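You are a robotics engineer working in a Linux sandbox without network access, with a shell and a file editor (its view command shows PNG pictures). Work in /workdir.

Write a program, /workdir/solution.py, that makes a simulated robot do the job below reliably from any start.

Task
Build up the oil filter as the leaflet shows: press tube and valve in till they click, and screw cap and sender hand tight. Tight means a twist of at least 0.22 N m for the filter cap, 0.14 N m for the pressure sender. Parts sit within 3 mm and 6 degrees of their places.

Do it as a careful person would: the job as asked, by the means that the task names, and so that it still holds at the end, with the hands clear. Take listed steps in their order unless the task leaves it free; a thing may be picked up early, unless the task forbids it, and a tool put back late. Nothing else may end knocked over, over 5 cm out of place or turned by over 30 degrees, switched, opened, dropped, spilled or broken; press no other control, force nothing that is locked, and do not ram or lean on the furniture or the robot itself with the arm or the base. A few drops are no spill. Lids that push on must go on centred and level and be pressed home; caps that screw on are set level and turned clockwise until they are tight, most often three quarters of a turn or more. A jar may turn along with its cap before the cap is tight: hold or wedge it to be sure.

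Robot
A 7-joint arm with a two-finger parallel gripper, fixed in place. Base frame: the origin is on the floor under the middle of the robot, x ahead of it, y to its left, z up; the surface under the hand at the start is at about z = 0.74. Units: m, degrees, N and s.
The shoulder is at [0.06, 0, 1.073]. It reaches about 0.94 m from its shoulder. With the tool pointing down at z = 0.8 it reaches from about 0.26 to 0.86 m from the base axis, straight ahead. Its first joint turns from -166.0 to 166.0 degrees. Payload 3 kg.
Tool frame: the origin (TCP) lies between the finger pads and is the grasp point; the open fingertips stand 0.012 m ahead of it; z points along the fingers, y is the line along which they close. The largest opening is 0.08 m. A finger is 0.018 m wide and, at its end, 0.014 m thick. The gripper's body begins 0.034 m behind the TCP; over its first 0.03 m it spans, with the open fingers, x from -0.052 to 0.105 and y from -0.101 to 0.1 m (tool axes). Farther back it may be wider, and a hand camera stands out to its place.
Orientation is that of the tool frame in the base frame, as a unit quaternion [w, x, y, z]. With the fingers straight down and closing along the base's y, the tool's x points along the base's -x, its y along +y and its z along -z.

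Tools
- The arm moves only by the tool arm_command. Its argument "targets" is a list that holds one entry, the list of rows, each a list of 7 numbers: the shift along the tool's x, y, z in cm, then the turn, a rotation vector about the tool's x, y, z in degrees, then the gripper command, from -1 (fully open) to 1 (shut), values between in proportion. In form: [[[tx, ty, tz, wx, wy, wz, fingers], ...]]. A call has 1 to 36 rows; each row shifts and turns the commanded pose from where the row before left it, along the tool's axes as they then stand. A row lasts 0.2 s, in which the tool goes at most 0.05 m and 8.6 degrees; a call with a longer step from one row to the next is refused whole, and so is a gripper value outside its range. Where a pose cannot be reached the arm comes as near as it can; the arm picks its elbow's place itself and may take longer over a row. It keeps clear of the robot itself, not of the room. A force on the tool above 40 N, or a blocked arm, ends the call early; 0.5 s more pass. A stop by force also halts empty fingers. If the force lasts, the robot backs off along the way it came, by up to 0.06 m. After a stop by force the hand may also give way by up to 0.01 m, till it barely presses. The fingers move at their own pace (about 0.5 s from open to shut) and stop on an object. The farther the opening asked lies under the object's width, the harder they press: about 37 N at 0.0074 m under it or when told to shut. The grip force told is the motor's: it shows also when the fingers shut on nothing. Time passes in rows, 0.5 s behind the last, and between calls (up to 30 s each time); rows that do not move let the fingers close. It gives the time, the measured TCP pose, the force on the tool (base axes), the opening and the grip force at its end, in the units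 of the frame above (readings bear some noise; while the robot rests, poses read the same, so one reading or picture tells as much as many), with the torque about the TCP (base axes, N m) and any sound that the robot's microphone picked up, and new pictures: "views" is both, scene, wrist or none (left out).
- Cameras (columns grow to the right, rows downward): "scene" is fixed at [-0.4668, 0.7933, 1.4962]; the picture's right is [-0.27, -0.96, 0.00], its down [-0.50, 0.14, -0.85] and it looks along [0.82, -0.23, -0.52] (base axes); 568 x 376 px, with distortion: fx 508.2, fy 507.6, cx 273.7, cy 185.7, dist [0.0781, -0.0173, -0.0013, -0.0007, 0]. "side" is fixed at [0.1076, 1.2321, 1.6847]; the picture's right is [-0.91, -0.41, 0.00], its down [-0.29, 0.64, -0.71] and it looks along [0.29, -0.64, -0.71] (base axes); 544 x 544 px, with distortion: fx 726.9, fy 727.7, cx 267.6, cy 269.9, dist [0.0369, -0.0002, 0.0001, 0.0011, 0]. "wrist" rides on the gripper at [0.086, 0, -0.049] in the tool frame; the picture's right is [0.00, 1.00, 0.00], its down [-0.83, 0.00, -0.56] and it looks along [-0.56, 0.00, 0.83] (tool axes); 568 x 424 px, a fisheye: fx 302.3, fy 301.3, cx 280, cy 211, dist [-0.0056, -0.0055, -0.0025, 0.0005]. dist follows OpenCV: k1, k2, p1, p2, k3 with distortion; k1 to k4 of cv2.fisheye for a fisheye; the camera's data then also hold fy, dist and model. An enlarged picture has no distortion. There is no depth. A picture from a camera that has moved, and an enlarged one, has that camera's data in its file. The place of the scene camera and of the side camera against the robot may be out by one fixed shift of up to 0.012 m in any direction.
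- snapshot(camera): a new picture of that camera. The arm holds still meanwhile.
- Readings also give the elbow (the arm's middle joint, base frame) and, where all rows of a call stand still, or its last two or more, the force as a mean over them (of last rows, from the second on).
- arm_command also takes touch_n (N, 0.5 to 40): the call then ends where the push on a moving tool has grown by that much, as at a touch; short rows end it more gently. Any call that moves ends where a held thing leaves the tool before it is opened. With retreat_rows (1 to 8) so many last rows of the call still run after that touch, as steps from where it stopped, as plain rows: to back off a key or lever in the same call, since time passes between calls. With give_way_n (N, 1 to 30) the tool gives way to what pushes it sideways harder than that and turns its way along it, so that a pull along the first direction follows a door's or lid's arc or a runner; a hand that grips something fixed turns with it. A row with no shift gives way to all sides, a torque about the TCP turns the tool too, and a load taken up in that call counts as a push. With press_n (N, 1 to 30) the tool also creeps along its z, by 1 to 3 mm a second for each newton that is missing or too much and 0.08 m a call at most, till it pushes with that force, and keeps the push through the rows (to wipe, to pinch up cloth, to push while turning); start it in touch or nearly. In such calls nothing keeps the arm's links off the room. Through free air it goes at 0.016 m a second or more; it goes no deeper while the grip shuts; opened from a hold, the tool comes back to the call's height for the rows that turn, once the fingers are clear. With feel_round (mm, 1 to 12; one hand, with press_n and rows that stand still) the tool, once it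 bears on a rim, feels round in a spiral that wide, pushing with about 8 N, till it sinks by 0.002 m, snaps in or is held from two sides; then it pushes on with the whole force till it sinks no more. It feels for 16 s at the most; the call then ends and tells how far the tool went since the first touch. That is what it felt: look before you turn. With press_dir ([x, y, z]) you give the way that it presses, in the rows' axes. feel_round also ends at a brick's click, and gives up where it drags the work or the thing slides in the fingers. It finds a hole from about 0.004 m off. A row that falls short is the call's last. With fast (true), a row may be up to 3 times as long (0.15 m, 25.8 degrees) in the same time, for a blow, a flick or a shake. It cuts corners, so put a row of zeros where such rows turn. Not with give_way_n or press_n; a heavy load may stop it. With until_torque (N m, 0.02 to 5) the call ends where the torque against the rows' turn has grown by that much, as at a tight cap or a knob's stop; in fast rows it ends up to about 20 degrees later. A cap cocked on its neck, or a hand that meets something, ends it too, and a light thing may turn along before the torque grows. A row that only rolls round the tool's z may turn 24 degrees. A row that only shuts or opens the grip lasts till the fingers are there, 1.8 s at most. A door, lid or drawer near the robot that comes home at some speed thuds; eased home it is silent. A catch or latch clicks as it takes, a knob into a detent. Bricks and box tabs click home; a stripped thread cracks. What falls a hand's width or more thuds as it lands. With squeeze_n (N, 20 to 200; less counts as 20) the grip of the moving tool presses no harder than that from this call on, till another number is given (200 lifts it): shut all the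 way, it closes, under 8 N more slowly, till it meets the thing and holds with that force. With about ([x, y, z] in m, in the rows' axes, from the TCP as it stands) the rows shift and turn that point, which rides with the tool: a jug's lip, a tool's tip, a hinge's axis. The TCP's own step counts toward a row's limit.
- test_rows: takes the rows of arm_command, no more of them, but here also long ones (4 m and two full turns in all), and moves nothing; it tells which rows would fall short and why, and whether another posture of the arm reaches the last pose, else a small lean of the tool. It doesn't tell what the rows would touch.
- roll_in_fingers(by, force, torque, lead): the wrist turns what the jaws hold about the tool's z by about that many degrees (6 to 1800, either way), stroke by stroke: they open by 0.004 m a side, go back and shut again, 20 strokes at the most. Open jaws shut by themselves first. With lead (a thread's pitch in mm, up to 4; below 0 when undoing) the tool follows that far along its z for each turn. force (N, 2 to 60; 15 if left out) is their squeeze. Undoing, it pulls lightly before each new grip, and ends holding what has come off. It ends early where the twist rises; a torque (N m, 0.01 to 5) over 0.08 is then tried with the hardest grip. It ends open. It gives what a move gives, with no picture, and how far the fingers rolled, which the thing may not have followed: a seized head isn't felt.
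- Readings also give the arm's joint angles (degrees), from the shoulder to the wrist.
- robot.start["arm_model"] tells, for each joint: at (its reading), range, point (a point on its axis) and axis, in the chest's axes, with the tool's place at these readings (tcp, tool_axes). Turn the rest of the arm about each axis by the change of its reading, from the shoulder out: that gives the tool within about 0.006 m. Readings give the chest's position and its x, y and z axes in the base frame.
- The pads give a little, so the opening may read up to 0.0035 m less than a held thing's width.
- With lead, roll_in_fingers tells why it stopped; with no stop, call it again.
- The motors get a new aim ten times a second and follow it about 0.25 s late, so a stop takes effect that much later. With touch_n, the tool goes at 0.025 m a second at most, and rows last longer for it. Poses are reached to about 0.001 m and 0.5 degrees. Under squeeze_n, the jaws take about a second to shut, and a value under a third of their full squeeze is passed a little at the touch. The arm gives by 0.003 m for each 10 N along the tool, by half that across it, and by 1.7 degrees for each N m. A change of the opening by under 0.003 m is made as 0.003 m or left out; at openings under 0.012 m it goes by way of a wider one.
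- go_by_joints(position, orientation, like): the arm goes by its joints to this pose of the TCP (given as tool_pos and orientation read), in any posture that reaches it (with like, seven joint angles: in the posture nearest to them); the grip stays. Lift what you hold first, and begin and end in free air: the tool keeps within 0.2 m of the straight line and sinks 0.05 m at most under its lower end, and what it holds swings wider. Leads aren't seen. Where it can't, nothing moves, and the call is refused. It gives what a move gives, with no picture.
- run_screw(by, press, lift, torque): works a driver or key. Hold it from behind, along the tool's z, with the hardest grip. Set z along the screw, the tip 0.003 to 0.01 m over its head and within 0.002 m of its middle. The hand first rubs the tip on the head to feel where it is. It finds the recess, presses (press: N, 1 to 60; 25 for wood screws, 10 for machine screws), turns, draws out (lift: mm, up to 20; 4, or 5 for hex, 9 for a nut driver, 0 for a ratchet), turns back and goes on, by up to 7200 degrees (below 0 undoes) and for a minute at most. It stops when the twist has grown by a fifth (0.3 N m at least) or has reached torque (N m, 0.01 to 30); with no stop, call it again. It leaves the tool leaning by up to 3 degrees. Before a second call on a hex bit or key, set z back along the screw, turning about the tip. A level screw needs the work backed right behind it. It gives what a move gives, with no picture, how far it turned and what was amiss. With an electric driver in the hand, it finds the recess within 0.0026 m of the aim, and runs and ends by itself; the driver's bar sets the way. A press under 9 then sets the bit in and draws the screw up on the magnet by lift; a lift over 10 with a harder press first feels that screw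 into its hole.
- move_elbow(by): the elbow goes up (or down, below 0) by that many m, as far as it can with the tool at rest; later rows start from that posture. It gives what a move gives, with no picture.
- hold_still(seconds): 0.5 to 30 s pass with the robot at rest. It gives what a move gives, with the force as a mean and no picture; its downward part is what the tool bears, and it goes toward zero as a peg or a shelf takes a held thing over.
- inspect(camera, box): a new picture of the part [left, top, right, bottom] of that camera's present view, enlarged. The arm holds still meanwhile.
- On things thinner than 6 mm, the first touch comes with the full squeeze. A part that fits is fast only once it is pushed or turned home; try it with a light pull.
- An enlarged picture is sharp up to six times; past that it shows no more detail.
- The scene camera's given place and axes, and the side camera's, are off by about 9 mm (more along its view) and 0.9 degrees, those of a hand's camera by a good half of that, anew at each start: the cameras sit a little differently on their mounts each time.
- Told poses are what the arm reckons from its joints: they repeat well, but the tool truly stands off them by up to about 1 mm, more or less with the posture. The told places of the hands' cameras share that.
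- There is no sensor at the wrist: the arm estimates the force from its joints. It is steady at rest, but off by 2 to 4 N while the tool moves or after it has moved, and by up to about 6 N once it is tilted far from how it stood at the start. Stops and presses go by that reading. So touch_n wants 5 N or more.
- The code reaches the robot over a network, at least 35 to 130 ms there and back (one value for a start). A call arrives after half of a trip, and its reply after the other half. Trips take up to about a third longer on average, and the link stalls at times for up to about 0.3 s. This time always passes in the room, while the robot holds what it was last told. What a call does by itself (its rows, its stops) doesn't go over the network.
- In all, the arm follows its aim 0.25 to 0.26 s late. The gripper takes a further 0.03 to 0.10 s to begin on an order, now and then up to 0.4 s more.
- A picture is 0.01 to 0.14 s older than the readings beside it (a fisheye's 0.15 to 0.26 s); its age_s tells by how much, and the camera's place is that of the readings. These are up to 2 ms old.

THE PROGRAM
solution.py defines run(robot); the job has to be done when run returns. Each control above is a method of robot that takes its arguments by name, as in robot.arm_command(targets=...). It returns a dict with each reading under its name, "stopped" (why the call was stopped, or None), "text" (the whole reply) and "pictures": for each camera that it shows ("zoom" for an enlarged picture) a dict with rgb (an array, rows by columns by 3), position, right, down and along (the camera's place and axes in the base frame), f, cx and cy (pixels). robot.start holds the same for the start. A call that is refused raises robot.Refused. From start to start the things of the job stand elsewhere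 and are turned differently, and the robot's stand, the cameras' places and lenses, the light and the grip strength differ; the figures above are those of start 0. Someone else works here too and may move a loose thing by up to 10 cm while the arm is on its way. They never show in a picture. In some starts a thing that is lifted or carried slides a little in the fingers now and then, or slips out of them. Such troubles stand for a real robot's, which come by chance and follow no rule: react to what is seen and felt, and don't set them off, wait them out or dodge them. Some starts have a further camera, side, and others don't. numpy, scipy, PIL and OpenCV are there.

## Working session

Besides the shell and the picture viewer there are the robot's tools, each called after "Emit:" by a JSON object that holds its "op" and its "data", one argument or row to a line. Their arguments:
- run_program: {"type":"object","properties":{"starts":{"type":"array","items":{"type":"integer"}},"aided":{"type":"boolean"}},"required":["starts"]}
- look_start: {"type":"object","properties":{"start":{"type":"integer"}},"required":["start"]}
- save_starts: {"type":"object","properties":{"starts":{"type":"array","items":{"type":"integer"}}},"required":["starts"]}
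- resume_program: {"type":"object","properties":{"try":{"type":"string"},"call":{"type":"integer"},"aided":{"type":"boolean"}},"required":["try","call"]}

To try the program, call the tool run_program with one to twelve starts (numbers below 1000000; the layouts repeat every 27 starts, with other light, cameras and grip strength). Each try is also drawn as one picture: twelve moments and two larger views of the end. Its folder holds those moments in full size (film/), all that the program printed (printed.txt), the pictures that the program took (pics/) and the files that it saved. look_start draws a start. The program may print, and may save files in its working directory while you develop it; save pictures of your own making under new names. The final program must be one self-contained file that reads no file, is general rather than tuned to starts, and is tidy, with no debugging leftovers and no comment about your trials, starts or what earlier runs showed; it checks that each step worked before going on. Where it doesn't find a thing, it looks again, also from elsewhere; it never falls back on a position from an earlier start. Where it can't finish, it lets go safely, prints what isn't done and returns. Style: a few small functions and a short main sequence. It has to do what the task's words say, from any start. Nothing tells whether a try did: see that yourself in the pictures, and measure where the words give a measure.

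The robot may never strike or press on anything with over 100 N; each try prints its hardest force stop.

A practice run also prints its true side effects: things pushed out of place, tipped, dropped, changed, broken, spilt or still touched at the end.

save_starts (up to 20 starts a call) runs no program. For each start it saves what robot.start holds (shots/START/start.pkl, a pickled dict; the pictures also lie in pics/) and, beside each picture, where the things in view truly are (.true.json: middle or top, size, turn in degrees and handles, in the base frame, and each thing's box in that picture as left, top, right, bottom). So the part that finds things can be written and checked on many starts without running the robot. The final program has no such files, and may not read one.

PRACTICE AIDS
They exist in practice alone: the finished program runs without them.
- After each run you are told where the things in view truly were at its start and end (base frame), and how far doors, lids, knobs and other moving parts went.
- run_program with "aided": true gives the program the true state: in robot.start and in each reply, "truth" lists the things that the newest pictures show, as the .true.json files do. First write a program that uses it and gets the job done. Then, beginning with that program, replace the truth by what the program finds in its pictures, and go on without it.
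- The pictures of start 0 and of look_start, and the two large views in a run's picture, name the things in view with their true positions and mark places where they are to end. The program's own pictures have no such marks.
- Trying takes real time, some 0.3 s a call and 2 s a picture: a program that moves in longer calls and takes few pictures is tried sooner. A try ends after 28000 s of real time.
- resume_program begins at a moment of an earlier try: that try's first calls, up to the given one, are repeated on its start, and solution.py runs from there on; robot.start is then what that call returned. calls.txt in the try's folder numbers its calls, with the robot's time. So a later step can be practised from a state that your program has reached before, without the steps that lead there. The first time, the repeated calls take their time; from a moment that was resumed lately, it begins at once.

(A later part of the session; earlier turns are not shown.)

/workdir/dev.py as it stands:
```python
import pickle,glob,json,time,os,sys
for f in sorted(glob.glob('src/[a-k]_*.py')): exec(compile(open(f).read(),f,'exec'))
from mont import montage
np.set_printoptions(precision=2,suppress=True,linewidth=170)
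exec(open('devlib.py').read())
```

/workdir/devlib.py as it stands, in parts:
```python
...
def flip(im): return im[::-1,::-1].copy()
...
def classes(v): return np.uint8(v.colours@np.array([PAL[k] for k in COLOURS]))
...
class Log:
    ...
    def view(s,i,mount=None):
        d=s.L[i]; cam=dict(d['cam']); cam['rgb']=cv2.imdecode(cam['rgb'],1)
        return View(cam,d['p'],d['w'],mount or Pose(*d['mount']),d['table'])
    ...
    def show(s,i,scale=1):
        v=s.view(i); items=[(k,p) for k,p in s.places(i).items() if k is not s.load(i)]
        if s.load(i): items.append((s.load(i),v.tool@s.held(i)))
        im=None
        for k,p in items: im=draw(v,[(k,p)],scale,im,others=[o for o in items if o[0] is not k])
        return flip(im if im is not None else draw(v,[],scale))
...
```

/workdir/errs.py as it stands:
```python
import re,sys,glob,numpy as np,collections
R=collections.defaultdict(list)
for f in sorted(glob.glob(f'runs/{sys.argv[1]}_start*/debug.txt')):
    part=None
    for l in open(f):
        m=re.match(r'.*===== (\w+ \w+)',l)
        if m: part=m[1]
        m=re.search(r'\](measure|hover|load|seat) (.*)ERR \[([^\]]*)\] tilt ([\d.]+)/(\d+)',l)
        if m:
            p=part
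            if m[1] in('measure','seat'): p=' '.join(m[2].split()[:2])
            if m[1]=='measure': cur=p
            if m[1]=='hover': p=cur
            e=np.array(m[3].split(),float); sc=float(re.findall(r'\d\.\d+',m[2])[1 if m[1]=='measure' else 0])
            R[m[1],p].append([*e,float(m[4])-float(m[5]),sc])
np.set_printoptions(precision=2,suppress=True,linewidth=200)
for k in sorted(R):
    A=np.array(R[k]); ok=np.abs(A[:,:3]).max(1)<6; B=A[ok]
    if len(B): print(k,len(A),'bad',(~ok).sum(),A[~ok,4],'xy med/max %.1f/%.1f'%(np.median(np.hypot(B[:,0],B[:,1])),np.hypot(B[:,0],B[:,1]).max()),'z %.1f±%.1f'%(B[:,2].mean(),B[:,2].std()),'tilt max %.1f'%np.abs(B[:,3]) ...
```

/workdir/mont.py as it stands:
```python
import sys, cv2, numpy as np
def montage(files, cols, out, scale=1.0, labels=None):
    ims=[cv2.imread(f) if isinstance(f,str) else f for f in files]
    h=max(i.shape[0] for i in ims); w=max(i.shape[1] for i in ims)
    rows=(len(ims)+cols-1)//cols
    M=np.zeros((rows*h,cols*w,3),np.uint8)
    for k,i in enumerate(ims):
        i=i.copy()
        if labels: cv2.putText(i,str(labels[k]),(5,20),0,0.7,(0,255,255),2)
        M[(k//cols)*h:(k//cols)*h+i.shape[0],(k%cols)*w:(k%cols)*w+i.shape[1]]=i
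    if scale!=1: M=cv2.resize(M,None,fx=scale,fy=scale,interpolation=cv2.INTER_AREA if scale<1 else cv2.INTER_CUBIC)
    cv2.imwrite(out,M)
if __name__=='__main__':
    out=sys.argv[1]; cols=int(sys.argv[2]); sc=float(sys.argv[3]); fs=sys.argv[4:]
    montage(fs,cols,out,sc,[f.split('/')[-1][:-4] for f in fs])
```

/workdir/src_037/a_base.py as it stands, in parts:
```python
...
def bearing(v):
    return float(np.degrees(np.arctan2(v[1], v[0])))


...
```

View /workdir/runs/042_start34/film.png

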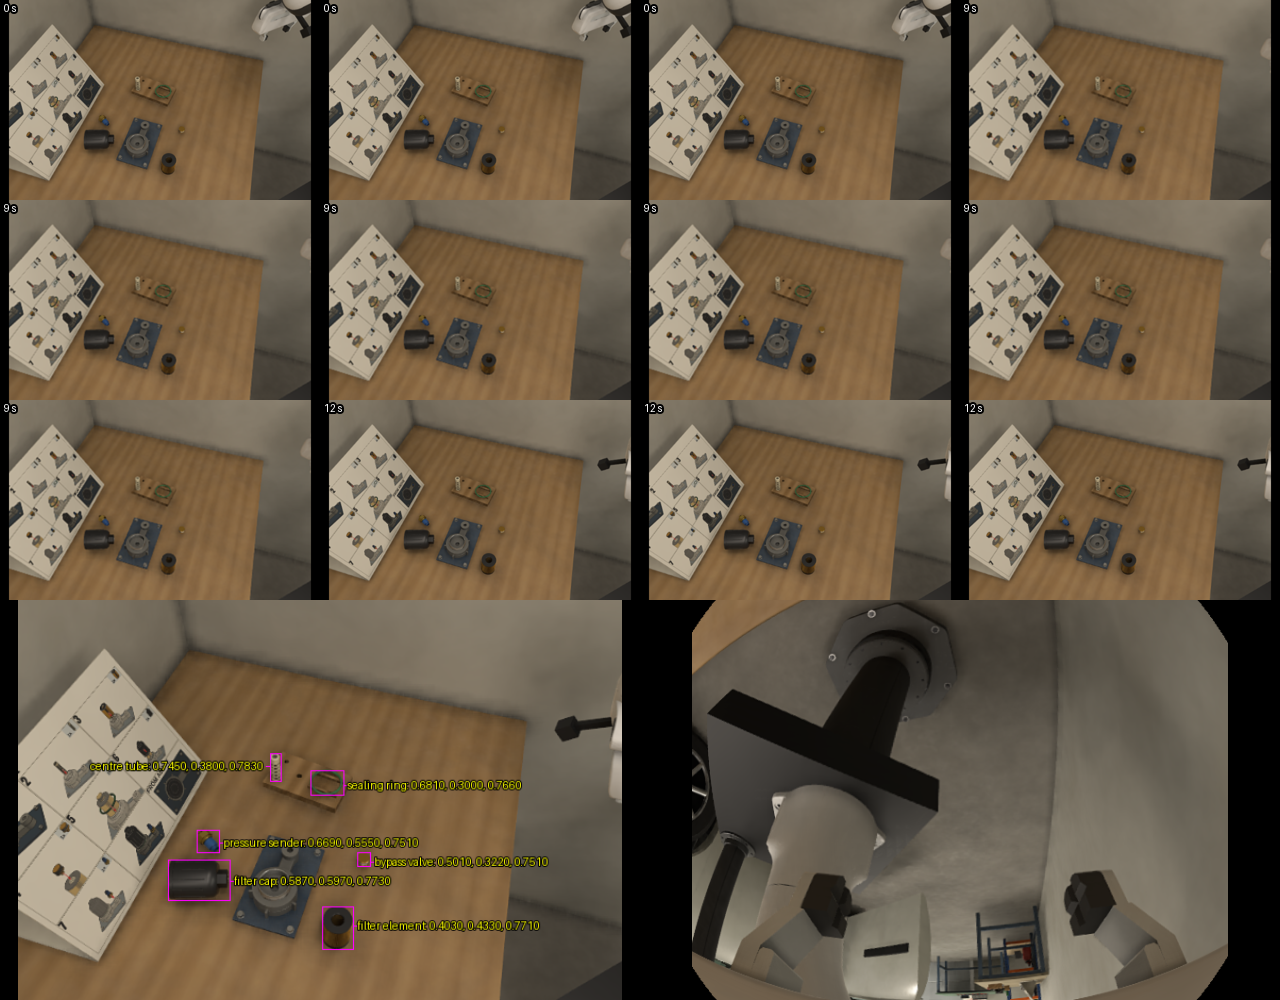

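```bash
cd /workdir && cat > y1.py <<'E'
exec(open('dev.py').read())
L=Log('042_start34'); ims=[]
for i in (0,1):
    v=L.view(i); print(v.tool.p,v.tool.z,bearing(-v.tool.R[:,0]),L.L[i]['table'],L.L[i]['bounds'].round(2).tolist())
    ims.append(np.hstack([flip(v.rgb[...,::-1]),flip(classes(v))]))
cv2.imwrite('v/a.png',np.vstack(ims))
print(L.L[2]['bounds'].round(2).tolist())
E
python y1.py
```

```text
[ 0.55 -0.02  1.03] [ 0.  0. -1.] 0.012923365671620012 [4.63 0.22 0.36] [[0.63, -0.04], [0.63, -0.01], [0.61, 0.08], [0.6, 0.1], [0.58, 0.11], [0.11, 0.28], [0.09, 0.29], [0.07, 0.29], [0.05, 0.3], [0.03, 0.3], [0.01, 0.3], [-0.01, 0.3], [-0.03, 0.3], [-0.05, 0.3], [-0.07, 0.29], [-0.09, 0.29], [-0.11, 0.28], [-0.13, 0.27], [-0.15, 0.26], [-0.17, 0.25], [-0.18, 0.24], [-0.2, 0.22], [-0.22, 0.21], [-0.23, 0.19], [-0.24, 0.18], [-0.25, 0.16], [-0.26, 0.14], [-0.27, 0.12], [-0.28, 0.1], [-0.29, 0.08], [-0.29, 0.06], [-0.3, 0.04], [-0.3, 0.02], [-0.3, 0.0], [-0.3, -0.02], [-0.3, -0.04], [-0.29, -0.06], [-0.29, -0.08], [-0.28, -0.1], [-0.27, -0.12], [-0.26, -0.14], [-0.25, -0.16], [-0.24, -0.18], [-0.23, -0.19], [-0.22, -0.21], [-0.2, -0.22], [-0.18, -0.24], [-0.17, -0.25], [-0.15, -0.26], [-0.13, -0.27], [-0.11, -0.28], [-0.09, -0.29], [-0.07, -0.29], [-0.05, -0.3], [-0.03, -0.3], [-0.01, -0.3], [0.01, -0.3], [0.03, -0.3], [0.05, -0.3], [0.07, -0.29], [0.58, -0.15], [0.6, -0.15], [0.61, -0.12]]
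[ 0.33 -0.08  1.02] [-0.07  0.02 -1.  ] -13.780454800922104 [4.63 0.22 0.36] [[0.94, 0.14], [1.04, 0.51], [1.01, 0.55], [0.97, 0.59], [0.72, 0.55], [-0.09, 0.29], [-0.11, 0.28], [-0.13, 0.27], [-0.15, 0.26], [-0.17, 0.25], [-0.18, 0.24], [-0.2, 0.22], [-0.22, 0.21], [-0.23, 0.19], [-0.24, 0.18], [-0.25, 0.16], [-0.26, 0.14], [-0.27, 0.12], [-0.28, 0.1], [-0.29, 0.08], [-0.29, 0.06], [-0.3, 0.04], [-0.3, 0.02], [-0.3, 0.0], [-0.3, -0.02], [-0.3, -0.04], [-0.29, -0.06], [-0.29, -0.08], [-0.28, -0.1], [-0.27, -0.12], [-0.26, -0.14], [-0.25, -0.16], [-0.24, -0.18], [-0.23, -0.19], [-0.22, -0.21], [-0.2, -0.22], [-0.18, -0.24], [-0.17, -0.25], [-0.15, -0.26], [-0.13, -0.27], [-0.11, -0.28], [-0.09, -0.29], [-0.07, -0.29], [-0.05, -0.3], [-0.03, -0.3], [-0.01, -0.3], [0.01, -0.3], [0.03, -0.3], [0.05, -0.3], [0.07, -0.29], [0.65, -0.15]]
[[0.94, 0.14], [1.06, 0.46], [1.04, 0.51], [1.01, 0.55], [0.97, 0.59], [0.72, 0.55], [-0.09, 0.29], [-0.11, 0.28], [-0.13, 0.27], [-0.15, 0.26], [-0.17, 0.25], [-0.18, 0.24], [-0.2, 0.22], [-0.22, 0.21], [-0.23, 0.19], [-0.24, 0.18], [-0.25, 0.16], [-0.26, 0.14], [-0.27, 0.12], [-0.28, 0.1], [-0.29, 0.08], [-0.29, 0.06], [-0.3, 0.04], [-0.3, 0.02], [-0.3, 0.0], [-0.3, -0.02], [-0.3, -0.04], [-0.29, -0.06], [-0.29, -0.08], [-0.28, -0.1], [-0.27, -0.12], [-0.26, -0.14], [-0.25, -0.16], [-0.24, -0.18], [-0.23, -0.19], [-0.22, -0.21], [-0.2, -0.22], [-0.18, -0.24], [-0.17, -0.25], [-0.15, -0.26], [-0.13, -0.27], [-0.11, -0.28], [-0.09, -0.29], [-0.07, -0.29], [-0.05, -0.3], [-0.03, -0.3], [-0.01, -0.3], [0.01, -0.3], [0.03, -0.3], [0.05, -0.3], [0.07, -0.29], [0.65, -0.15]]
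```

View /workdir/v/a.png

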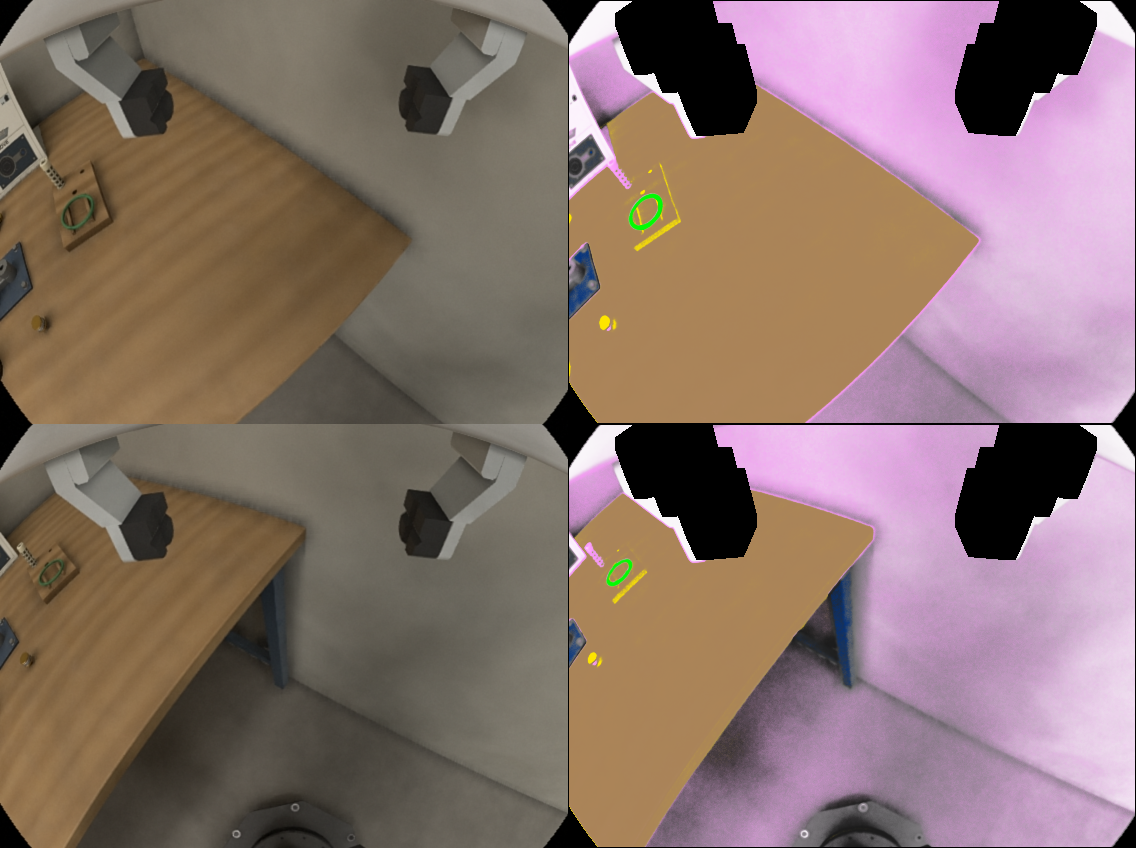

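```bash
cd /workdir && sed -n '101,112p' runs/042_start62/debug.txt | cut -c1-250; cat > y2.py <<'E'
exec(open('dev.py').read())
L=Log(sys.argv[1]); ims=[cv2.resize(L.show(int(i),1),(420,420)) for i in sys.argv[2:]]
while len(ims)%3: ims.append(ims[0]*0)
cv2.imwrite('v/a.png',np.vstack([np.hstack(ims[k:k+3]) for k in range(0,len(ims),3)]))
E
python y2.py 042_start62 50 51 52 54 55 56 57 67 68
```

```text
===== sealing ring set_in None t 828.237
  [pic 46 overview]  [pic 47 overview]  [pic 48 overview]survey filter cap (1.29, 90, array([332., 658., 774.])) (1.15, 90, array([327., 677., 774.]))
survey sealing ring (1.8, 0, array([582., 376., 759.])) (1.66, 0, array([578., 375., 767.]))
survey pressure sender (1.29, 96, array([189., 545., 752.])) (0.95, 96, array([194., 562., 752.]))
board [0.89, 0.88, 0.59, 0.58, 0.51, 0.5] 29.927
  [pic 49 close_views]  [pic 50 close_views]  cand sealing ring 0.569 0.757 2.446 0.0
  cand sealing ring 0.986 0.906 0.614 0.0
measure sealing ring (1.89, 0) (1.33, 2) [576.62 372.75 766.6 ] ERR [ 0.6 -1.2  0.6] tilt 0.0/0
plan 0.517 (113, 20, 42, 20)
  [pic 51 pick]hover 0.8 [0.07 1.21 0.  ] ERR [ 0.7 -0.   0.6] tilt 0.0/0
grip 0.004 0.004 [ 0.36 -0.33  0.1 ] [ 0.7 -1.3 -1.1]
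  [pic 52 see_load]load 0.473 [0.47 0.37 0.4  0.34 0.23 0.3 ] tool mm [ 1.15 -0.12 -0.91] deg 5.328 housing 0.842 [2.01 0.56] ERR [-2.1 -0.1 -8.2] tilt 5.2/21
```

View /workdir/v/a.png

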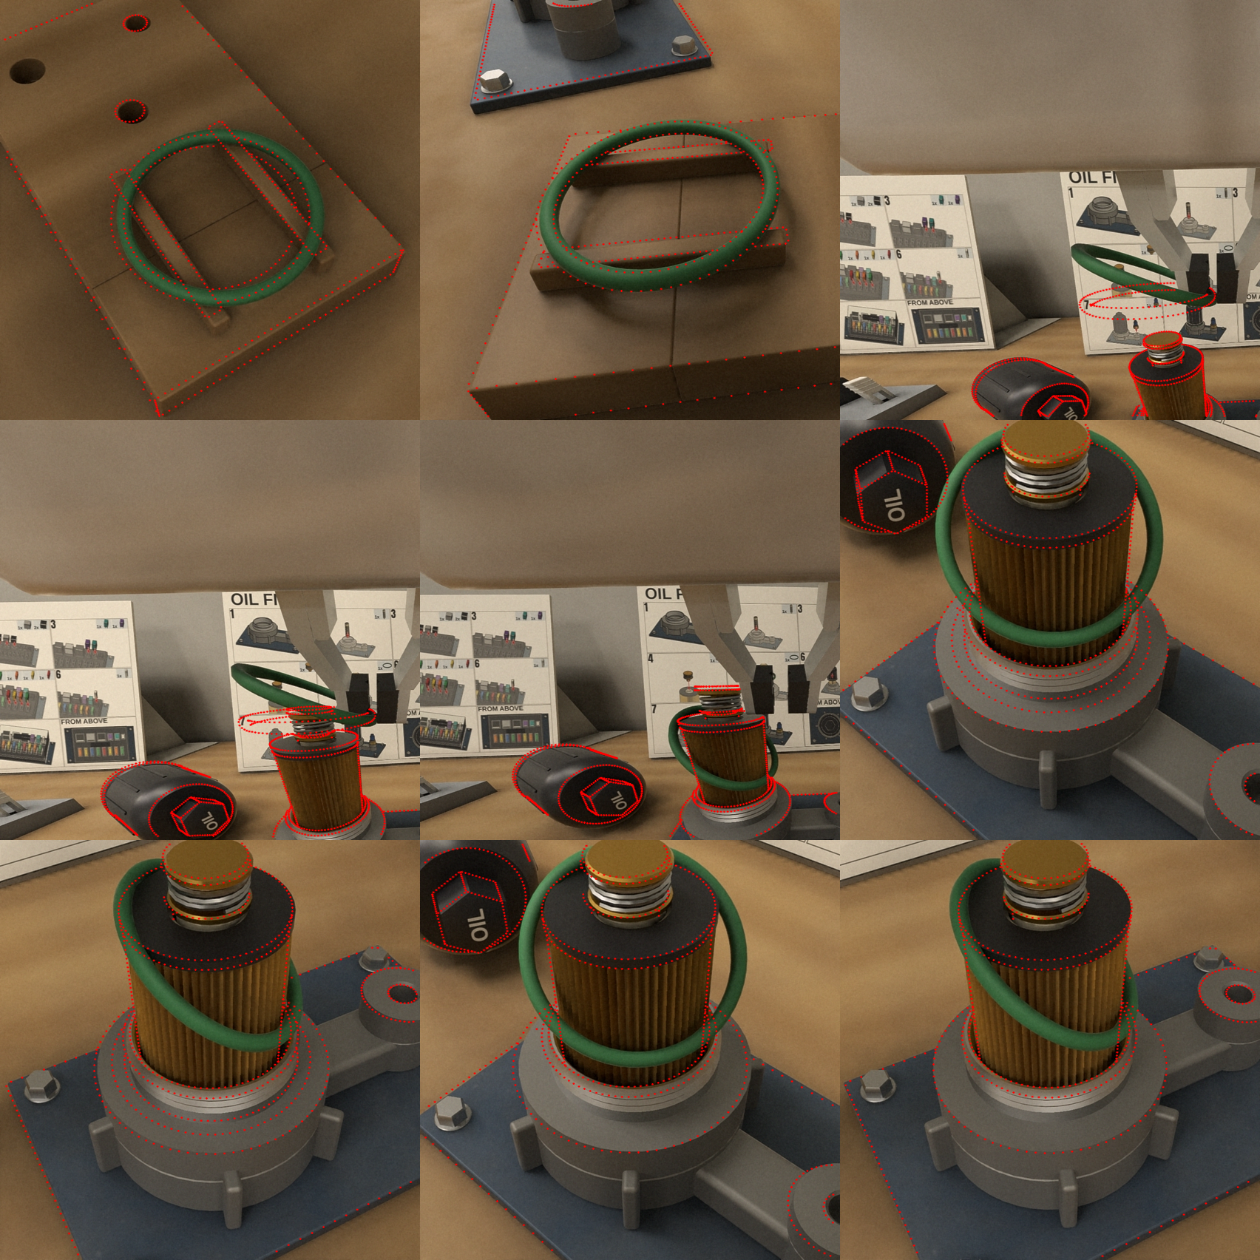

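```bash
cd /workdir && grep -n "=====\|TROUBLE\|measure bypass\|survey bypass\|aside bypass\|drag\|HEARD\|grip" runs/042_start60/debug.txt | cut -c1-210 | sed -n 1,64p
```

```text
12:===== centre tube set_in None t 56.787
18:survey bypass valve (1.61, 0, array([462., 581., 755.])) (1.13, 90, array([462., 579., 755.]))
30:measure bypass valve (1.64, 5) (1.4, 34) (1.27, 34) [460.79 582.94 755.5 ] ERR [-0.2  1.9 -1.5] tilt 4.6/0
31:aside bypass valve 0
35:drag pressure sender 1.0 [-0.04 -0.08 -0.  ]
41:survey bypass valve (1.7, 0, array([462., 582., 755.])) (1.22, 90, array([461., 581., 755.]))
49:grip 0.049 0.049 [ 0.12 -0.36  0.28] [-0.7  0.5  0.4]
55:survey bypass valve (1.68, 0, array([463., 581., 755.])) (1.21, 90, array([461., 580., 755.]))
63:measure bypass valve (1.64, 4) (1.39, 34) (1.29, 31) [460.91 583.22 754.64] ERR [-0.1  2.2 -2.4] tilt 4.5/0
64:aside bypass valve 0
71:measure bypass valve (1.77, 4) (1.36, 30) (1.27, 31) [459.93 581.96 756.11] ERR [-1.1  1.  -0.9] tilt 3.5/0
72:drag bypass valve 0.964 [ 0.08  0.04 -0.  ]
78:survey bypass valve (1.14, 90, array([617., 459., 765.])) (1.12, 90, array([505., 605., 749.]))
85:grip 0.018 0.018 [0.03 0.16 0.2 ] [ 0.  -0.6 -0.1]
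87:TROUBLE the arm was stopped on its way: the held thing left the tool; the commanded pose is now the measured one the held thing left the tool; the commanded pose is now the measured one
89:===== centre tube set_in None t 816.457
95:survey bypass valve (1.26, 90, array([489., 602., 749.])) (1.13, 90, array([489., 641., 749.]))
103:grip 0.017 0.018 [ 0.36 -0.46  0.38] [-0.6 -1.1  2.1]
109:survey bypass valve (1.42, 90, array([507., 602., 749.])) (1.22, 90, array([512., 602., 749.]))
117:measure bypass valve (1.42, 94) (1.31, 54) (1.13, 82) [505.58 602.27 749.21] ERR [-1.4  0.3 -1.8] tilt 94.3/90
118:aside bypass valve 8
119:aside bypass valve [0.25 0.4  0.74] 180 0.737 (array([ 8.5,  0. , 10.5]), array([-1.,  0., -0.]), np.float64(0.02100001302689218))
121:grip 0.021 0.021 [-0.08 -0.3   0.11] [ 0.6 -0.2  0.8]
127:survey bypass valve (1.07, 90, array([182., 648., 749.])) (1.0, 90, array([166., 626., 749.]))
134:grip 0.017 0.018 [ 0.48 -0.37  0.  ] [ 1.1 -0.4  0.3]
142:  HEARD snap t 558.3
147:===== filter element set_in None t 1241.277
152:survey bypass valve
159:grip 0.046 0.046 [-0.11 -0.3   0.1 ] [0.1 1.  1.3]
161:TROUBLE it slipped out of the fingers None
163:===== filter element set_in None t 1337.692
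168:survey bypass valve
176:grip 0.045 0.046 [-0.13 -0.28  0.2 ] [ 0.8 -0.9 -0.8]
184:===== bypass valve set_in None t 1462.581
188:survey bypass valve
193:survey bypass valve (1.05, 90, array([250., 396., 749.])) (0.71, 90, array([ 381., 1120.,  749.]))
201:grip 0.018 0.019 [ 0.22  0.38 -0.4 ] [1.1 1.2 0.7]
205:survey bypass valve (0.33, 90, array([801., 123., 749.])) (0.31, 90, array([779., 109., 749.]))
213:grip 0.018 0.019 [-0.65  0.7   0.7 ] [1.1 0.6 1. ]
217:survey bypass valve (0.64, 90, array([ 366., 1112.,  749.])) (0.61, 90, array([ 389., 1140.,  749.]))
225:grip 0.018 0.019 [-0.45  0.21  0.2 ] [ 0.3  0.2 -0.1]
229:survey bypass valve (0.44, 90, array([1035.,  356.,  749.])) (0.32, 90, array([783., 113., 749.]))
237:grip 0.018 0.019 [ 0.31 -0.27 -0.2 ] [1.1 1.6 1.3]
241:survey bypass valve (0.31, 90, array([812., 130., 749.])) (0.31, 90, array([1003.,  284.,  749.]))
243:TROUBLE the bypass valve was not found None
245:===== bypass valve set_in None t 2087.367
249:survey bypass valve (0.74, 90, array([744., 778., 749.]))
257:grip 0.018 0.019 [ 0.22 -0.3   0.3 ] [ 1.7 -0.5  1. ]
261:survey bypass valve
266:survey bypass valve (0.98, 90, array([247., 398., 749.])) (0.56, 90, array([ 377., 1136.,  749.]))
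274:grip 0.018 0.019 [-0.42  0.42 -0.1 ] [ 0.9 -0.5  0.8]
278:survey bypass valve (0.76, 0, array([255., 399., 749.])) (0.71, 90, array([ 369., 1113.,  749.]))
280:TROUBLE the bypass valve was not found None
282:===== bypass valve set_in None t 2438.113
286:survey bypass valve
294:grip 0.021 0.019 [0.27 0.51 0.5 ] [1.1 0.  1.1]
298:survey bypass valve
306:grip 0.018 0.019 [0.02 0.55 0.  ] [ 1.2 -0.6  1.5]
310:survey bypass valve
315:survey bypass valve (0.77, 0, array([254., 399., 749.])) (0.75, 90, array([ 355., 1099.,  749.]))
317:TROUBLE the bypass valve was not found None
319:===== bypass valve set_in None t 2700.107
323:survey bypass valve
328:survey bypass valve (0.75, 0, array([256., 398., 749.])) (0.57, 90, array([ 383., 1132.,  749.]))
```

```bash
cd /workdir && sed -n '184,226p' runs/042_start60/debug.txt | grep -v "cand\|^board" | cut -c1-200; cat > y2.py <<'E'
exec(open('dev.py').read())
L=Log(sys.argv[1]); ims=[]
for i in sys.argv[2:]:
    im=L.show(int(i),1); ims.append(cv2.resize(im,(568,424)) if im.shape[0]==424 else np.pad(cv2.resize(im,(424,424)),((0,0),(0,144),(0,0))))
while len(ims)%2: ims.append(ims[0]*0)
cv2.imwrite('v/a.png',np.vstack([np.hstack(ims[k:k+2]) for k in range(0,len(ims),2)]))
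E
```

```text
===== bypass valve set_in None t 1462.581
  [pic 79 overview]  [pic 80 overview]  [pic 81 overview]survey filter cap (1.53, 90, array([384., 750., 771.])) (1.34, 90, array([391., 771., 771.]))
survey sealing ring (1.88, 0, array([572., 373., 764.])) (1.84, 0, array([574., 373., 756.]))
survey pressure sender (1.53, 96, array([370., 378., 749.])) (0.89, 96, array([385., 387., 749.]))
survey bypass valve
  [pic 82 overview]  [pic 83 overview]  [pic 84 overview]  [pic 85 overview]  [pic 86 overview]  [pic 87 overview]survey filter cap (1.51, 90, array([383., 751., 771.])) (1.34, 90, array([390., 771., 
survey sealing ring (1.76, 1, array([572., 373., 761.])) (1.73, 0, array([574., 373., 756.]))
survey pressure sender (1.37, 96, array([369., 378., 746.])) (0.92, 96, array([382., 385., 749.]))
survey bypass valve (1.05, 90, array([250., 396., 749.])) (0.71, 90, array([ 381., 1120.,  749.]))
measure pressure sender (1.64, 96) (1.03, 83) [365.85 378.4  749.3 ] ERR [-0.2 -0.6 -1.7] tilt 96.0/96
aside pressure sender 22
aside pressure sender [0.17 0.56 0.74] 180 0.969 (array([ 7.5,  0. , 37.5]), array([-0.98,  0.  , -0.21]), np.float64(0.01888297046126848))
  [pic 90 pick]hover 0.991 [0.33 1.19 0.  ] ERR [ 0.2  0.6 -1.7] tilt 96.0/96
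grip 0.018 0.019 [ 0.22  0.38 -0.4 ] [1.1 1.2 0.7]
  [pic 91 overview]  [pic 92 overview]  [pic 93 overview]  [pic 94 overview]  [pic 95 overview]  [pic 96 overview]survey filter cap (1.45, 90, array([383., 751., 771.])) (1.33, 90, array([390., 771., 
survey sealing ring (1.58, 0, array([573., 373., 756.])) (1.55, 0, array([572., 373., 764.]))
survey pressure sender (1.27, 96, array([170., 558., 744.])) (0.94, 96, array([171., 572., 749.]))
survey bypass valve (0.33, 90, array([801., 123., 749.])) (0.31, 90, array([779., 109., 749.]))
measure pressure sender (1.61, 96) (1.03, 82) [168.17 556.96 749.3 ] ERR [-0.8 -0.  -1.7] tilt 96.0/96
aside pressure sender 25
aside pressure sender [0.17 0.56 0.74] 180 0.969 (array([ 7.5,  0. , 37.5]), array([-0.98,  0.  , -0.21]), np.float64(0.01888297046126848))
  [pic 99 pick]hover 0.991 [-0.35  1.46  0.  ] ERR [-1.2  1.4 -1.7] tilt 96.0/96
grip 0.018 0.019 [-0.65  0.7   0.7 ] [1.1 0.6 1. ]
  [pic 100 overview]  [pic 101 overview]  [pic 102 overview]  [pic 103 overview]  [pic 104 overview]  [pic 105 overview]survey filter cap (1.5, 91, array([383., 751., 768.])) (1.36, 91, array([390., 7
survey sealing ring (1.69, 0, array([573., 373., 756.])) (1.61, 0, array([571., 372., 764.]))
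survey pressure sender (1.27, 96, array([168., 557., 744.])) (0.91, 96, array([177., 572., 749.]))
survey bypass valve (0.64, 90, array([ 366., 1112.,  749.])) (0.61, 90, array([ 389., 1140.,  749.]))
measure pressure sender (1.74, 96) (1.08, 84) [167.89 557.58 749.3 ] ERR [-0.1 -0.4 -1.7] tilt 96.0/96
aside pressure sender 25
aside pressure sender [0.17 0.56 0.74] 180 0.969 (array([ 7.5,  0. , 37.5]), array([-0.98,  0.  , -0.21]), np.float64(0.01888297046126848))
  [pic 108 pick]hover 0.986 [-0.08  1.5   0.  ] ERR [-0.2  1.1 -1.7] tilt 96.0/96
grip 0.018 0.019 [-0.45  0.21  0.2 ] [ 0.3  0.2 -0.1]
  [pic 109 overview]  [pic 110 overview]  [pic 111 overview]  [pic 112 overview]  [pic 113 overview]  [pic 114 overview]survey filter cap (1.49, 90, array([384., 751., 771.])) (1.34, 90, array([390., 
```

```bash
cd /workdir && python y2.py 042_start60 79 80 81 85 86 87
```

```text
(no output)
```

View /workdir/v/a.png

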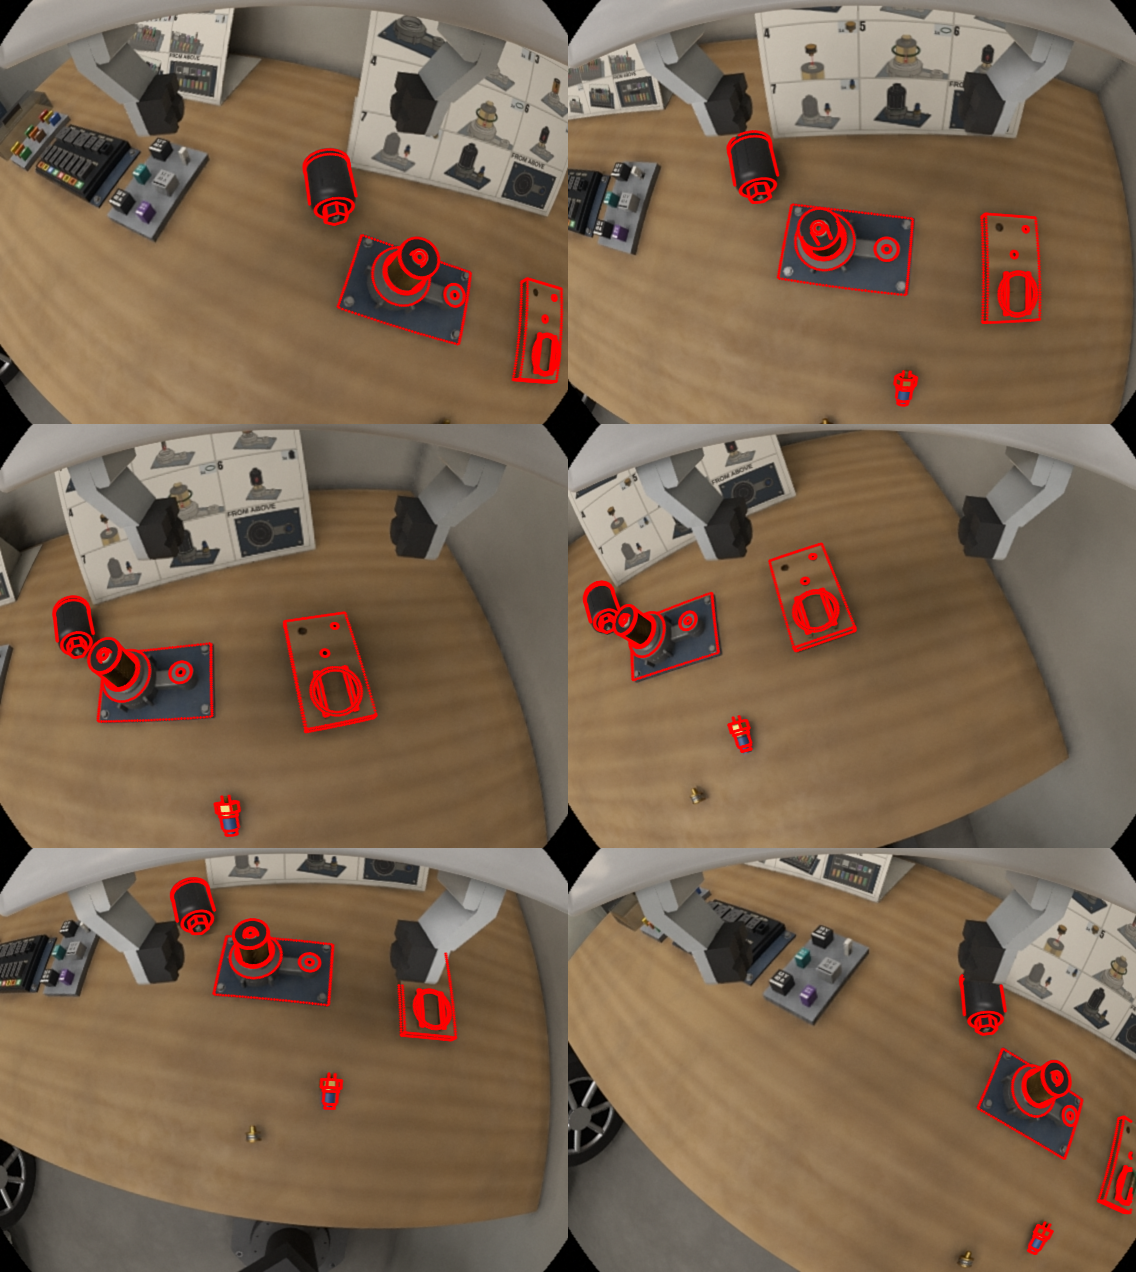

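```bash
cd /workdir && grep -n -B7 "TROUBLE it slipped" runs/042_start60/debug.txt | tail -9 | cut -c1-200; echo; grep -n -B3 -A3 "passed its limit" runs/042_start46/debug.txt runs/042_start52/debug.txt | cut -c1-230; echo; grep -n -B5 "TROUBLE" runs/042_start52/debug.txt runs/042_start59/debug.txt | grep -v "survey\|cand\|board" | cut -c1-210 | sed 's/runs.042_//'; python errs.py 042 | tail -30
```

```text
--
487-  cand pressure sender 0.81 0.77 96.604 96.0
488-measure pressure sender (1.58, 96) (1.0, 83) [168.06 555.91 749.3 ] ERR [-0.9 -1.1 -1.7] tilt 96.0/96
489-aside pressure sender 25
490-aside pressure sender [0.17 0.56 0.74] 180 0.969 (array([ 7.5,  0. , 37.5]), array([-0.98,  0.  , -0.21]), np.float64(0.01888297046126848))
491-  [pic 304 pick]hover 0.995 [-0.46  3.31  0.  ] ERR [-1.4  2.2 -1.7] tilt 96.0/96
492-grip 0.021 0.019 [0.32 0.09 0.2 ] [0.3 0.7 0.7]
493-  STOP stopped in row 5: the held thing left the tool; the commanded pose is now the measured one t 2364.1 [ 1.  -0.3  1.3]
494:TROUBLE it slipped out of the fingers stopped in row 5: the held thing left the tool; the commanded pose is now the measured one

runs/042_start46/debug.txt-221-  [pic 97 see_load]load 0.92 [0.92 0.84] tool mm [ 0.15  0.01 -0.27] deg 0.571 housing 0.784 [ 0.2 -0.3] ERR [-0.4 -0.1  0.5] tilt 0.9/0
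runs/042_start46/debug.txt-222-  [pic 98 see_load]load 0.894 [0.89 0.81] tool mm [-0.   -0.   -0.01] deg 0.205 housing 0.758 [-0.76  0.06] ERR [-0.5 -0.5  0.2] tilt 0.3/1
runs/042_start46/debug.txt-223-lowered 92.732 [ 2.7  2.9 -1.6] False
runs/042_start46/debug.txt:224:  STOP stopped in row 2: the force on the tool passed its limit at 40 N (the readings are from after the stop); the c t 883.0 [ 0.   5.8 -0.8]
runs/042_start46/debug.txt-225- press 12 [ 0.   5.8 -0.8] [415.8 594.6 849.9] False
runs/042_start46/debug.txt-226-released [-0.4  3.1  0.1] [ 0.9 -0.5 -0.4]
runs/042_start46/debug.txt-227-  [pic 99 close_views]  [pic 100 close_views]seat bypass valve 0.884 0.849 [-0.86 -0.14  2.32] 0.437 ERR [-0.4 -0.7  1.2] tilt 0.4/0 154.278
--
runs/042_start52/debug.txt-206- press 18 [ 0.1 -1.4 17.4] [397.  585.5 862.1] False
runs/042_start52/debug.txt-207- press 24 [-0.4 -1.4 23.4] [396.9 585.8 862.1] False
runs/042_start52/debug.txt-208- press 30 [-1.1 -2.7 29.7] [396.9 586.1 862. ] False
runs/042_start52/debug.txt:209:  STOP stopped in row 6: the force on the tool passed its limit at 42 N (the readings are from after the stop); the c t 813.4 [-3.1 -1.7  7.6]
runs/042_start52/debug.txt-210- press None [-3.1 -1.7  7.6] [396.4 587.5 855.2] False
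runs/042_start52/debug.txt-211-released [-1.1 -1.3  0.1] [0.  0.  0.2]
runs/042_start52/debug.txt-212-  [pic 90 close_views]  [pic 91 close_views]seat bypass valve 0.926 0.775 [ -8.02 -11.01   6.8 ] 4.783 ERR [ 0.1  0.9 -0.3] tilt 4.8/0 -128.942

start52/debug.txt-23-measure filter cap (1.38, 90) (0.86, 90) (0.53, 0) [460.43 693.96 773.4 ] ERR [-0.6 -0.   0.4] tilt 90.0/90
start52/debug.txt-24-aside filter cap 11
start52/debug.txt-25-aside filter cap [0.17 0.62 0.74] 180 0.98 (array([ 5. ,  0. , 65.1]), array([-1.,  0., -0.]), np.float64(0.06456064742543358))
start52/debug.txt-26-  [pic 12 pick]hover 0.106 [-2.58  0.09  0.  ] ERR [ -1.2 -86.   -0.6] tilt 90.0/90
start52/debug.txt:27:TROUBLE it is no longer where it was None
--
start52/debug.txt-73-aside pressure sender 1
start52/debug.txt-74-aside pressure sender [0.31 0.38 0.74] 180 0.958 (array([ 8.5,  0. , 24.5]), array([-1.,  0., -0.]), np.float64(0.04900032548875281))
start52/debug.txt-75-  [pic 35 pick]hover 0.953 [ 0.6  -0.55  0.  ] ERR [ 0.3 -0.8  0.4] tilt 96.0/96
start52/debug.txt-76-grip 0.049 0.049 [ 0.02 -0.2  -0.15] [-1.1 -1.2  0.9]
start52/debug.txt-77-  STOP stopped in row 5: the held thing left the tool; the commanded pose is now the measured one t 319.8 [-0.3 -0.6 -0.6]
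start52/debug.txt:78:TROUBLE it slipped out of the fingers stopped in row 5: the held thing left the tool; the commanded pose is now the measured one
--
start52/debug.txt-91-aside pressure sender 4
start52/debug.txt-92-aside pressure sender [0.31 0.38 0.74] 180 0.257 (array([ 8.5,  0. , 34.3]), array([-1.,  0., -0.]), np.float64(0.01888297046126848))
start52/debug.txt-93-  [pic 43 pick]hover 0.972 [0.85 0.01 0.  ] ERR [-0.1 -0.3  0.4] tilt 96.0/96
start52/debug.txt-94-grip 0.018 0.019 [-0.15 -0.5  -0.2 ] [-1.4 -1.1 -0.1]
start52/debug.txt-95-  STOP stopped in row 5: the held thing left the tool; the commanded pose is now the measured one t 388.6 [-0.5 -0.8 -2.6]
start52/debug.txt:96:TROUBLE it slipped out of the fingers stopped in row 5: the held thing left the tool; the commanded pose is now the measured one
--
start52/debug.txt-290-measure pressure sender (1.76, 96) (0.86, 91) [306.22 377.19 751.4 ] ERR [0.2 0.2 0.4] tilt 96.0/96
start52/debug.txt-291-plan 0.731 (50, 18, -91, 78)
start52/debug.txt-292-  [pic 132 pick]hover 0.991 [ 1.11 -1.04  0.  ] ERR [ 1.3 -0.8  0.4] tilt 96.0/96
start52/debug.txt-293-grip 0.018 0.019 [-0.   -0.06 -0.3 ] [-1.2  0.4  0.8]
start52/debug.txt-294-  STOP stopped in row 5: the held thing left the tool; the commanded pose is now the measured one t 1193.2 [-0.8 -1.1 -0.7]
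start52/debug.txt:295:TROUBLE it slipped out of the fingers stopped in row 5: the held thing left the tool; the commanded pose is now the measured one
--
start59/debug.txt-61-measure filter element (1.61, 0) (0.59, 82) (0.5, 90) [404.59 444.73 771.09] ERR [ 0.6 -0.3  0.1] tilt 0.0/0
start59/debug.txt-62-plan 1.0 (48, 0, 40, 0)
start59/debug.txt-63-  [pic 29 pick]hover 0.967 [-0.34  1.76  0.  ] ERR [  7.3 -46.5   0.1] tilt 0.0/0
start59/debug.txt-64-grip 0.0 0.046 [0.24 0.01 0.41] [-0.3  0.4  0.3]
start59/debug.txt:65:TROUBLE the fingers did not close on it NoneTraceback (most recent call last):
  File "/workdir/errs.py", line 13, in <module>
    if m[1]=='hover': p=cur
                        ^^^
NameError: name 'cur' is not defined. Did you mean: 'chr'?
```

```bash
cd /workdir && sed -n '192,232p' runs/042_start52/debug.txt | grep -v "survey\|cand\|board" | cut -c1-220; echo; sed -n '217,236p' runs/042_start46/debug.txt | cut -c1-200; cat errs.py
```

```text
measure bypass valve (1.53, 50) (1.19, 42) (1.06, 14) [546.89 668.16 750.3 ] ERR [-0.1  0.2  1.3] tilt 50.0/50
plan 0.728 (-119, 15, 56, 35)
  [pic 86 pick]hover 0.835 [-0.77  0.53  0.  ] ERR [-0.9  0.7  1.3] tilt 50.0/50
grip 0.021 0.022 [ 0.14 -0.18 -0.08] [ 0.4 -0.7  1.1]
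  [pic 87 see_load]load 0.794 [0.74 0.79] tool mm [-4.82  0.08  5.28] deg 6.407 housing 0.0 [0. 0.] ERR [ 2.6  4.6 -0.9] tilt 6.6/0
  [pic 88 see_load]load 0.855 [0.86 0.78] tool mm [ 0.17 -0.08 -0.1 ] deg 0.176 housing 0.0 [0. 0.] ERR [ 3.   4.1 -1.8] tilt 0.4/6
  [pic 89 see_load]load 0.845 [0.85 0.77] tool mm [-0.08 -0.02 -0.01] deg 0.189 housing 0.788 [-0.1 -1.2] ERR [ 1.4  4.  -1.8] tilt 0.1/6
lowered 98.11 [-2.   0.  -0.3] False
felt 95.803 [0.4 1.3 7.7] None [0.4  0.58 0.86]
 press 12 [-0.9  0.2 11.1] [397.1 585.3 862.3] False
 press 18 [ 0.1 -1.4 17.4] [397.  585.5 862.1] False
 press 24 [-0.4 -1.4 23.4] [396.9 585.8 862.1] False
 press 30 [-1.1 -2.7 29.7] [396.9 586.1 862. ] False
  STOP stopped in row 6: the force on the tool passed its limit at 42 N (the readings are from after the stop); the c t 813.4 [-3.1 -1.7  7.6]
 press None [-3.1 -1.7  7.6] [396.4 587.5 855.2] False
released [-1.1 -1.3  0.1] [0.  0.  0.2]
  [pic 90 close_views]  [pic 91 close_views]seat bypass valve 0.926 0.775 [ -8.02 -11.01   6.8 ] 4.783 ERR [ 0.1  0.9 -0.3] tilt 4.8/0 -128.942
===== bypass valve set_in [14.49  7.64] t 1779.069
plan 1.0 (56, 0, 56, 0)
  [pic 92 pick]hover 0.941 [-0.44 -0.46  0.  ] ERR [-0.4  0.4 -0.3] tilt 4.8/0
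grip 0.021 0.022 [-0.04 -0.2  -0.  ] [-1.6 -1.1  0.7]
  [pic 93 see_load]load 0.873 [0.87 0.79] tool mm [-0.4  -0.27  1.31] deg 2.06 housing 0.828 [-0.3  -0.56] ERR [ 1.   1.3 -1.3] tilt 2.8/0
  [pic 94 see_load]load 0.873 [0.87 0.79] tool mm [ 0.23 -0.01 -0.25] deg 0.187 housing 0.838 [0.38 0.39] ERR [ 0.5  1.  -1.4] tilt 0.4/3
  [pic 95 see_load]load 0.917 [0.92 0.84] tool mm [-0.22  0.1   0.17] deg 0.296 housing 0.779 [ 0.02 -0.41] ERR [ 0.5  1.2 -1.3] tilt 0.1/3
lowered 91.166 [-0.2 -0.7  0.6] False
 press 12 [ 0.4 -2.5 12.4] [406.4 598.6 854.4] False
 press 18 [-0.9 -5.5 17.9] [406.5 598.7 854.3] False
 press 24 [-1.8 -5.3 22.8] [406.9 598.8 854.3] False
  HEARD snap t 855.2
 press 30 [ -5.3 -11.   29.3] [406.6 599.  853.1] True
released [-0.8 -2.1 -0.6] [-0.9 -1.3 -0.9]
  [pic 96 close_views]  [pic 97 close_views]seat bypass valve 0.896 0.786 [ 0.3   0.34 -0.21] 0.353 ERR [ 0.4  0.2 -0.3] tilt 0.4/0 27.184
done [ 0.51 -0.14]
===== sealing ring set_in None t 1860.907

plan 0.814 (74, 11, -14, 75)
  [pic 95 pick]hover 0.86 [0.15 0.23 0.  ] ERR [-0.3  0.3  0.7] tilt 86.3/90
grip 0.021 0.022 [ 0.33  0.25 -0.34] [ 0.8  1.8 -1.6]
  [pic 96 see_load]load 0.932 [0.93 0.85] tool mm [-0.09 -0.61  0.33] deg 3.944 housing 0.903 [-0.14 -0.45] ERR [-0.6 -0.7  0.2] tilt 3.8/4
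  [pic 97 see_load]load 0.92 [0.92 0.84] tool mm [ 0.15  0.01 -0.27] deg 0.571 housing 0.784 [ 0.2 -0.3] ERR [-0.4 -0.1  0.5] tilt 0.9/0
  [pic 98 see_load]load 0.894 [0.89 0.81] tool mm [-0.   -0.   -0.01] deg 0.205 housing 0.758 [-0.76  0.06] ERR [-0.5 -0.5  0.2] tilt 0.3/1
lowered 92.732 [ 2.7  2.9 -1.6] False
  STOP stopped in row 2: the force on the tool passed its limit at 40 N (the readings are from after the stop); the c t 883.0 [ 0.   5.8 -0.8]
 press 12 [ 0.   5.8 -0.8] [415.8 594.6 849.9] False
released [-0.4  3.1  0.1] [ 0.9 -0.5 -0.4]
  [pic 99 close_views]  [pic 100 close_views]seat bypass valve 0.884 0.849 [-0.86 -0.14  2.32] 0.437 ERR [-0.4 -0.7  1.2] tilt 0.4/0 154.278
===== bypass valve push_home [0.94 2.4 ] t 1848.305
touch 1.0
 press 12 [-1.5 -1.  13. ] [405.9 598.  866.2] False
 press 18 [-2.6 -3.1 18.2] [406.  598.1 866.1] False
 press 24 [-4.  -5.3 23.7] [406.  598.2 866. ] False
  HEARD snap t 914.4
 press 30 [-3.9 -7.2 29.5] [405.9 598.  864.9] True
  [pic 101 close_views]  [pic 102 close_views]seat bypass valve 0.895 0.819 [-0.08 -0.09  0.58] 1.002 ERR [-0.6 -0.7  0.5] tilt 1.0/0 -159.074
done [0.3  0.76]
import re,sys,glob,numpy as np,collections
R=collections.defaultdict(list)
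for f in sorted(glob.glob(f'runs/{sys.argv[1]}_start*/debug.txt')):
    part=None
    for l in open(f):
        m=re.match(r'.*===== (\w+ \w+)',l)
        if m: part=m[1]
        m=re.search(r'\](measure|hover|load|seat) (.*)ERR \[([^\]]*)\] tilt ([\d.]+)/(\d+)',l)
        if m:
            p=part
            if m[1] in('measure','seat'): p=' '.join(m[2].split()[:2])
            if m[1]=='measure': cur=p
            if m[1]=='hover': p=cur
            e=np.array(m[3].split(),float); sc=float(re.findall(r'\d\.\d+',m[2])[1 if m[1]=='measure' else 0])
            R[m[1],p].append([*e,float(m[4])-float(m[5]),sc])
np.set_printoptions(precision=2,suppress=True,linewidth=200)
for k in sorted(R):
    A=np.array(R[k]); ok=np.abs(A[:,:3]).max(1)<6; B=A[ok]
    if len(B): print(k,len(A),'bad',(~ok).sum(),A[~ok,4],'xy med/max %.1f/%.1f'%(np.median(np.hypot(B[:,0],B[:,1])),np.hypot(B[:,0],B[:,1]).max()),'z %.1f±%.1f'%(B[:,2].mean(),B[:,2].std()),'tilt max %.1f'%np.abs(B[:,3]).max(),'score min/med %.2f/%.2f'%(B[:,4].min(),np.median(B[:,4])))
```

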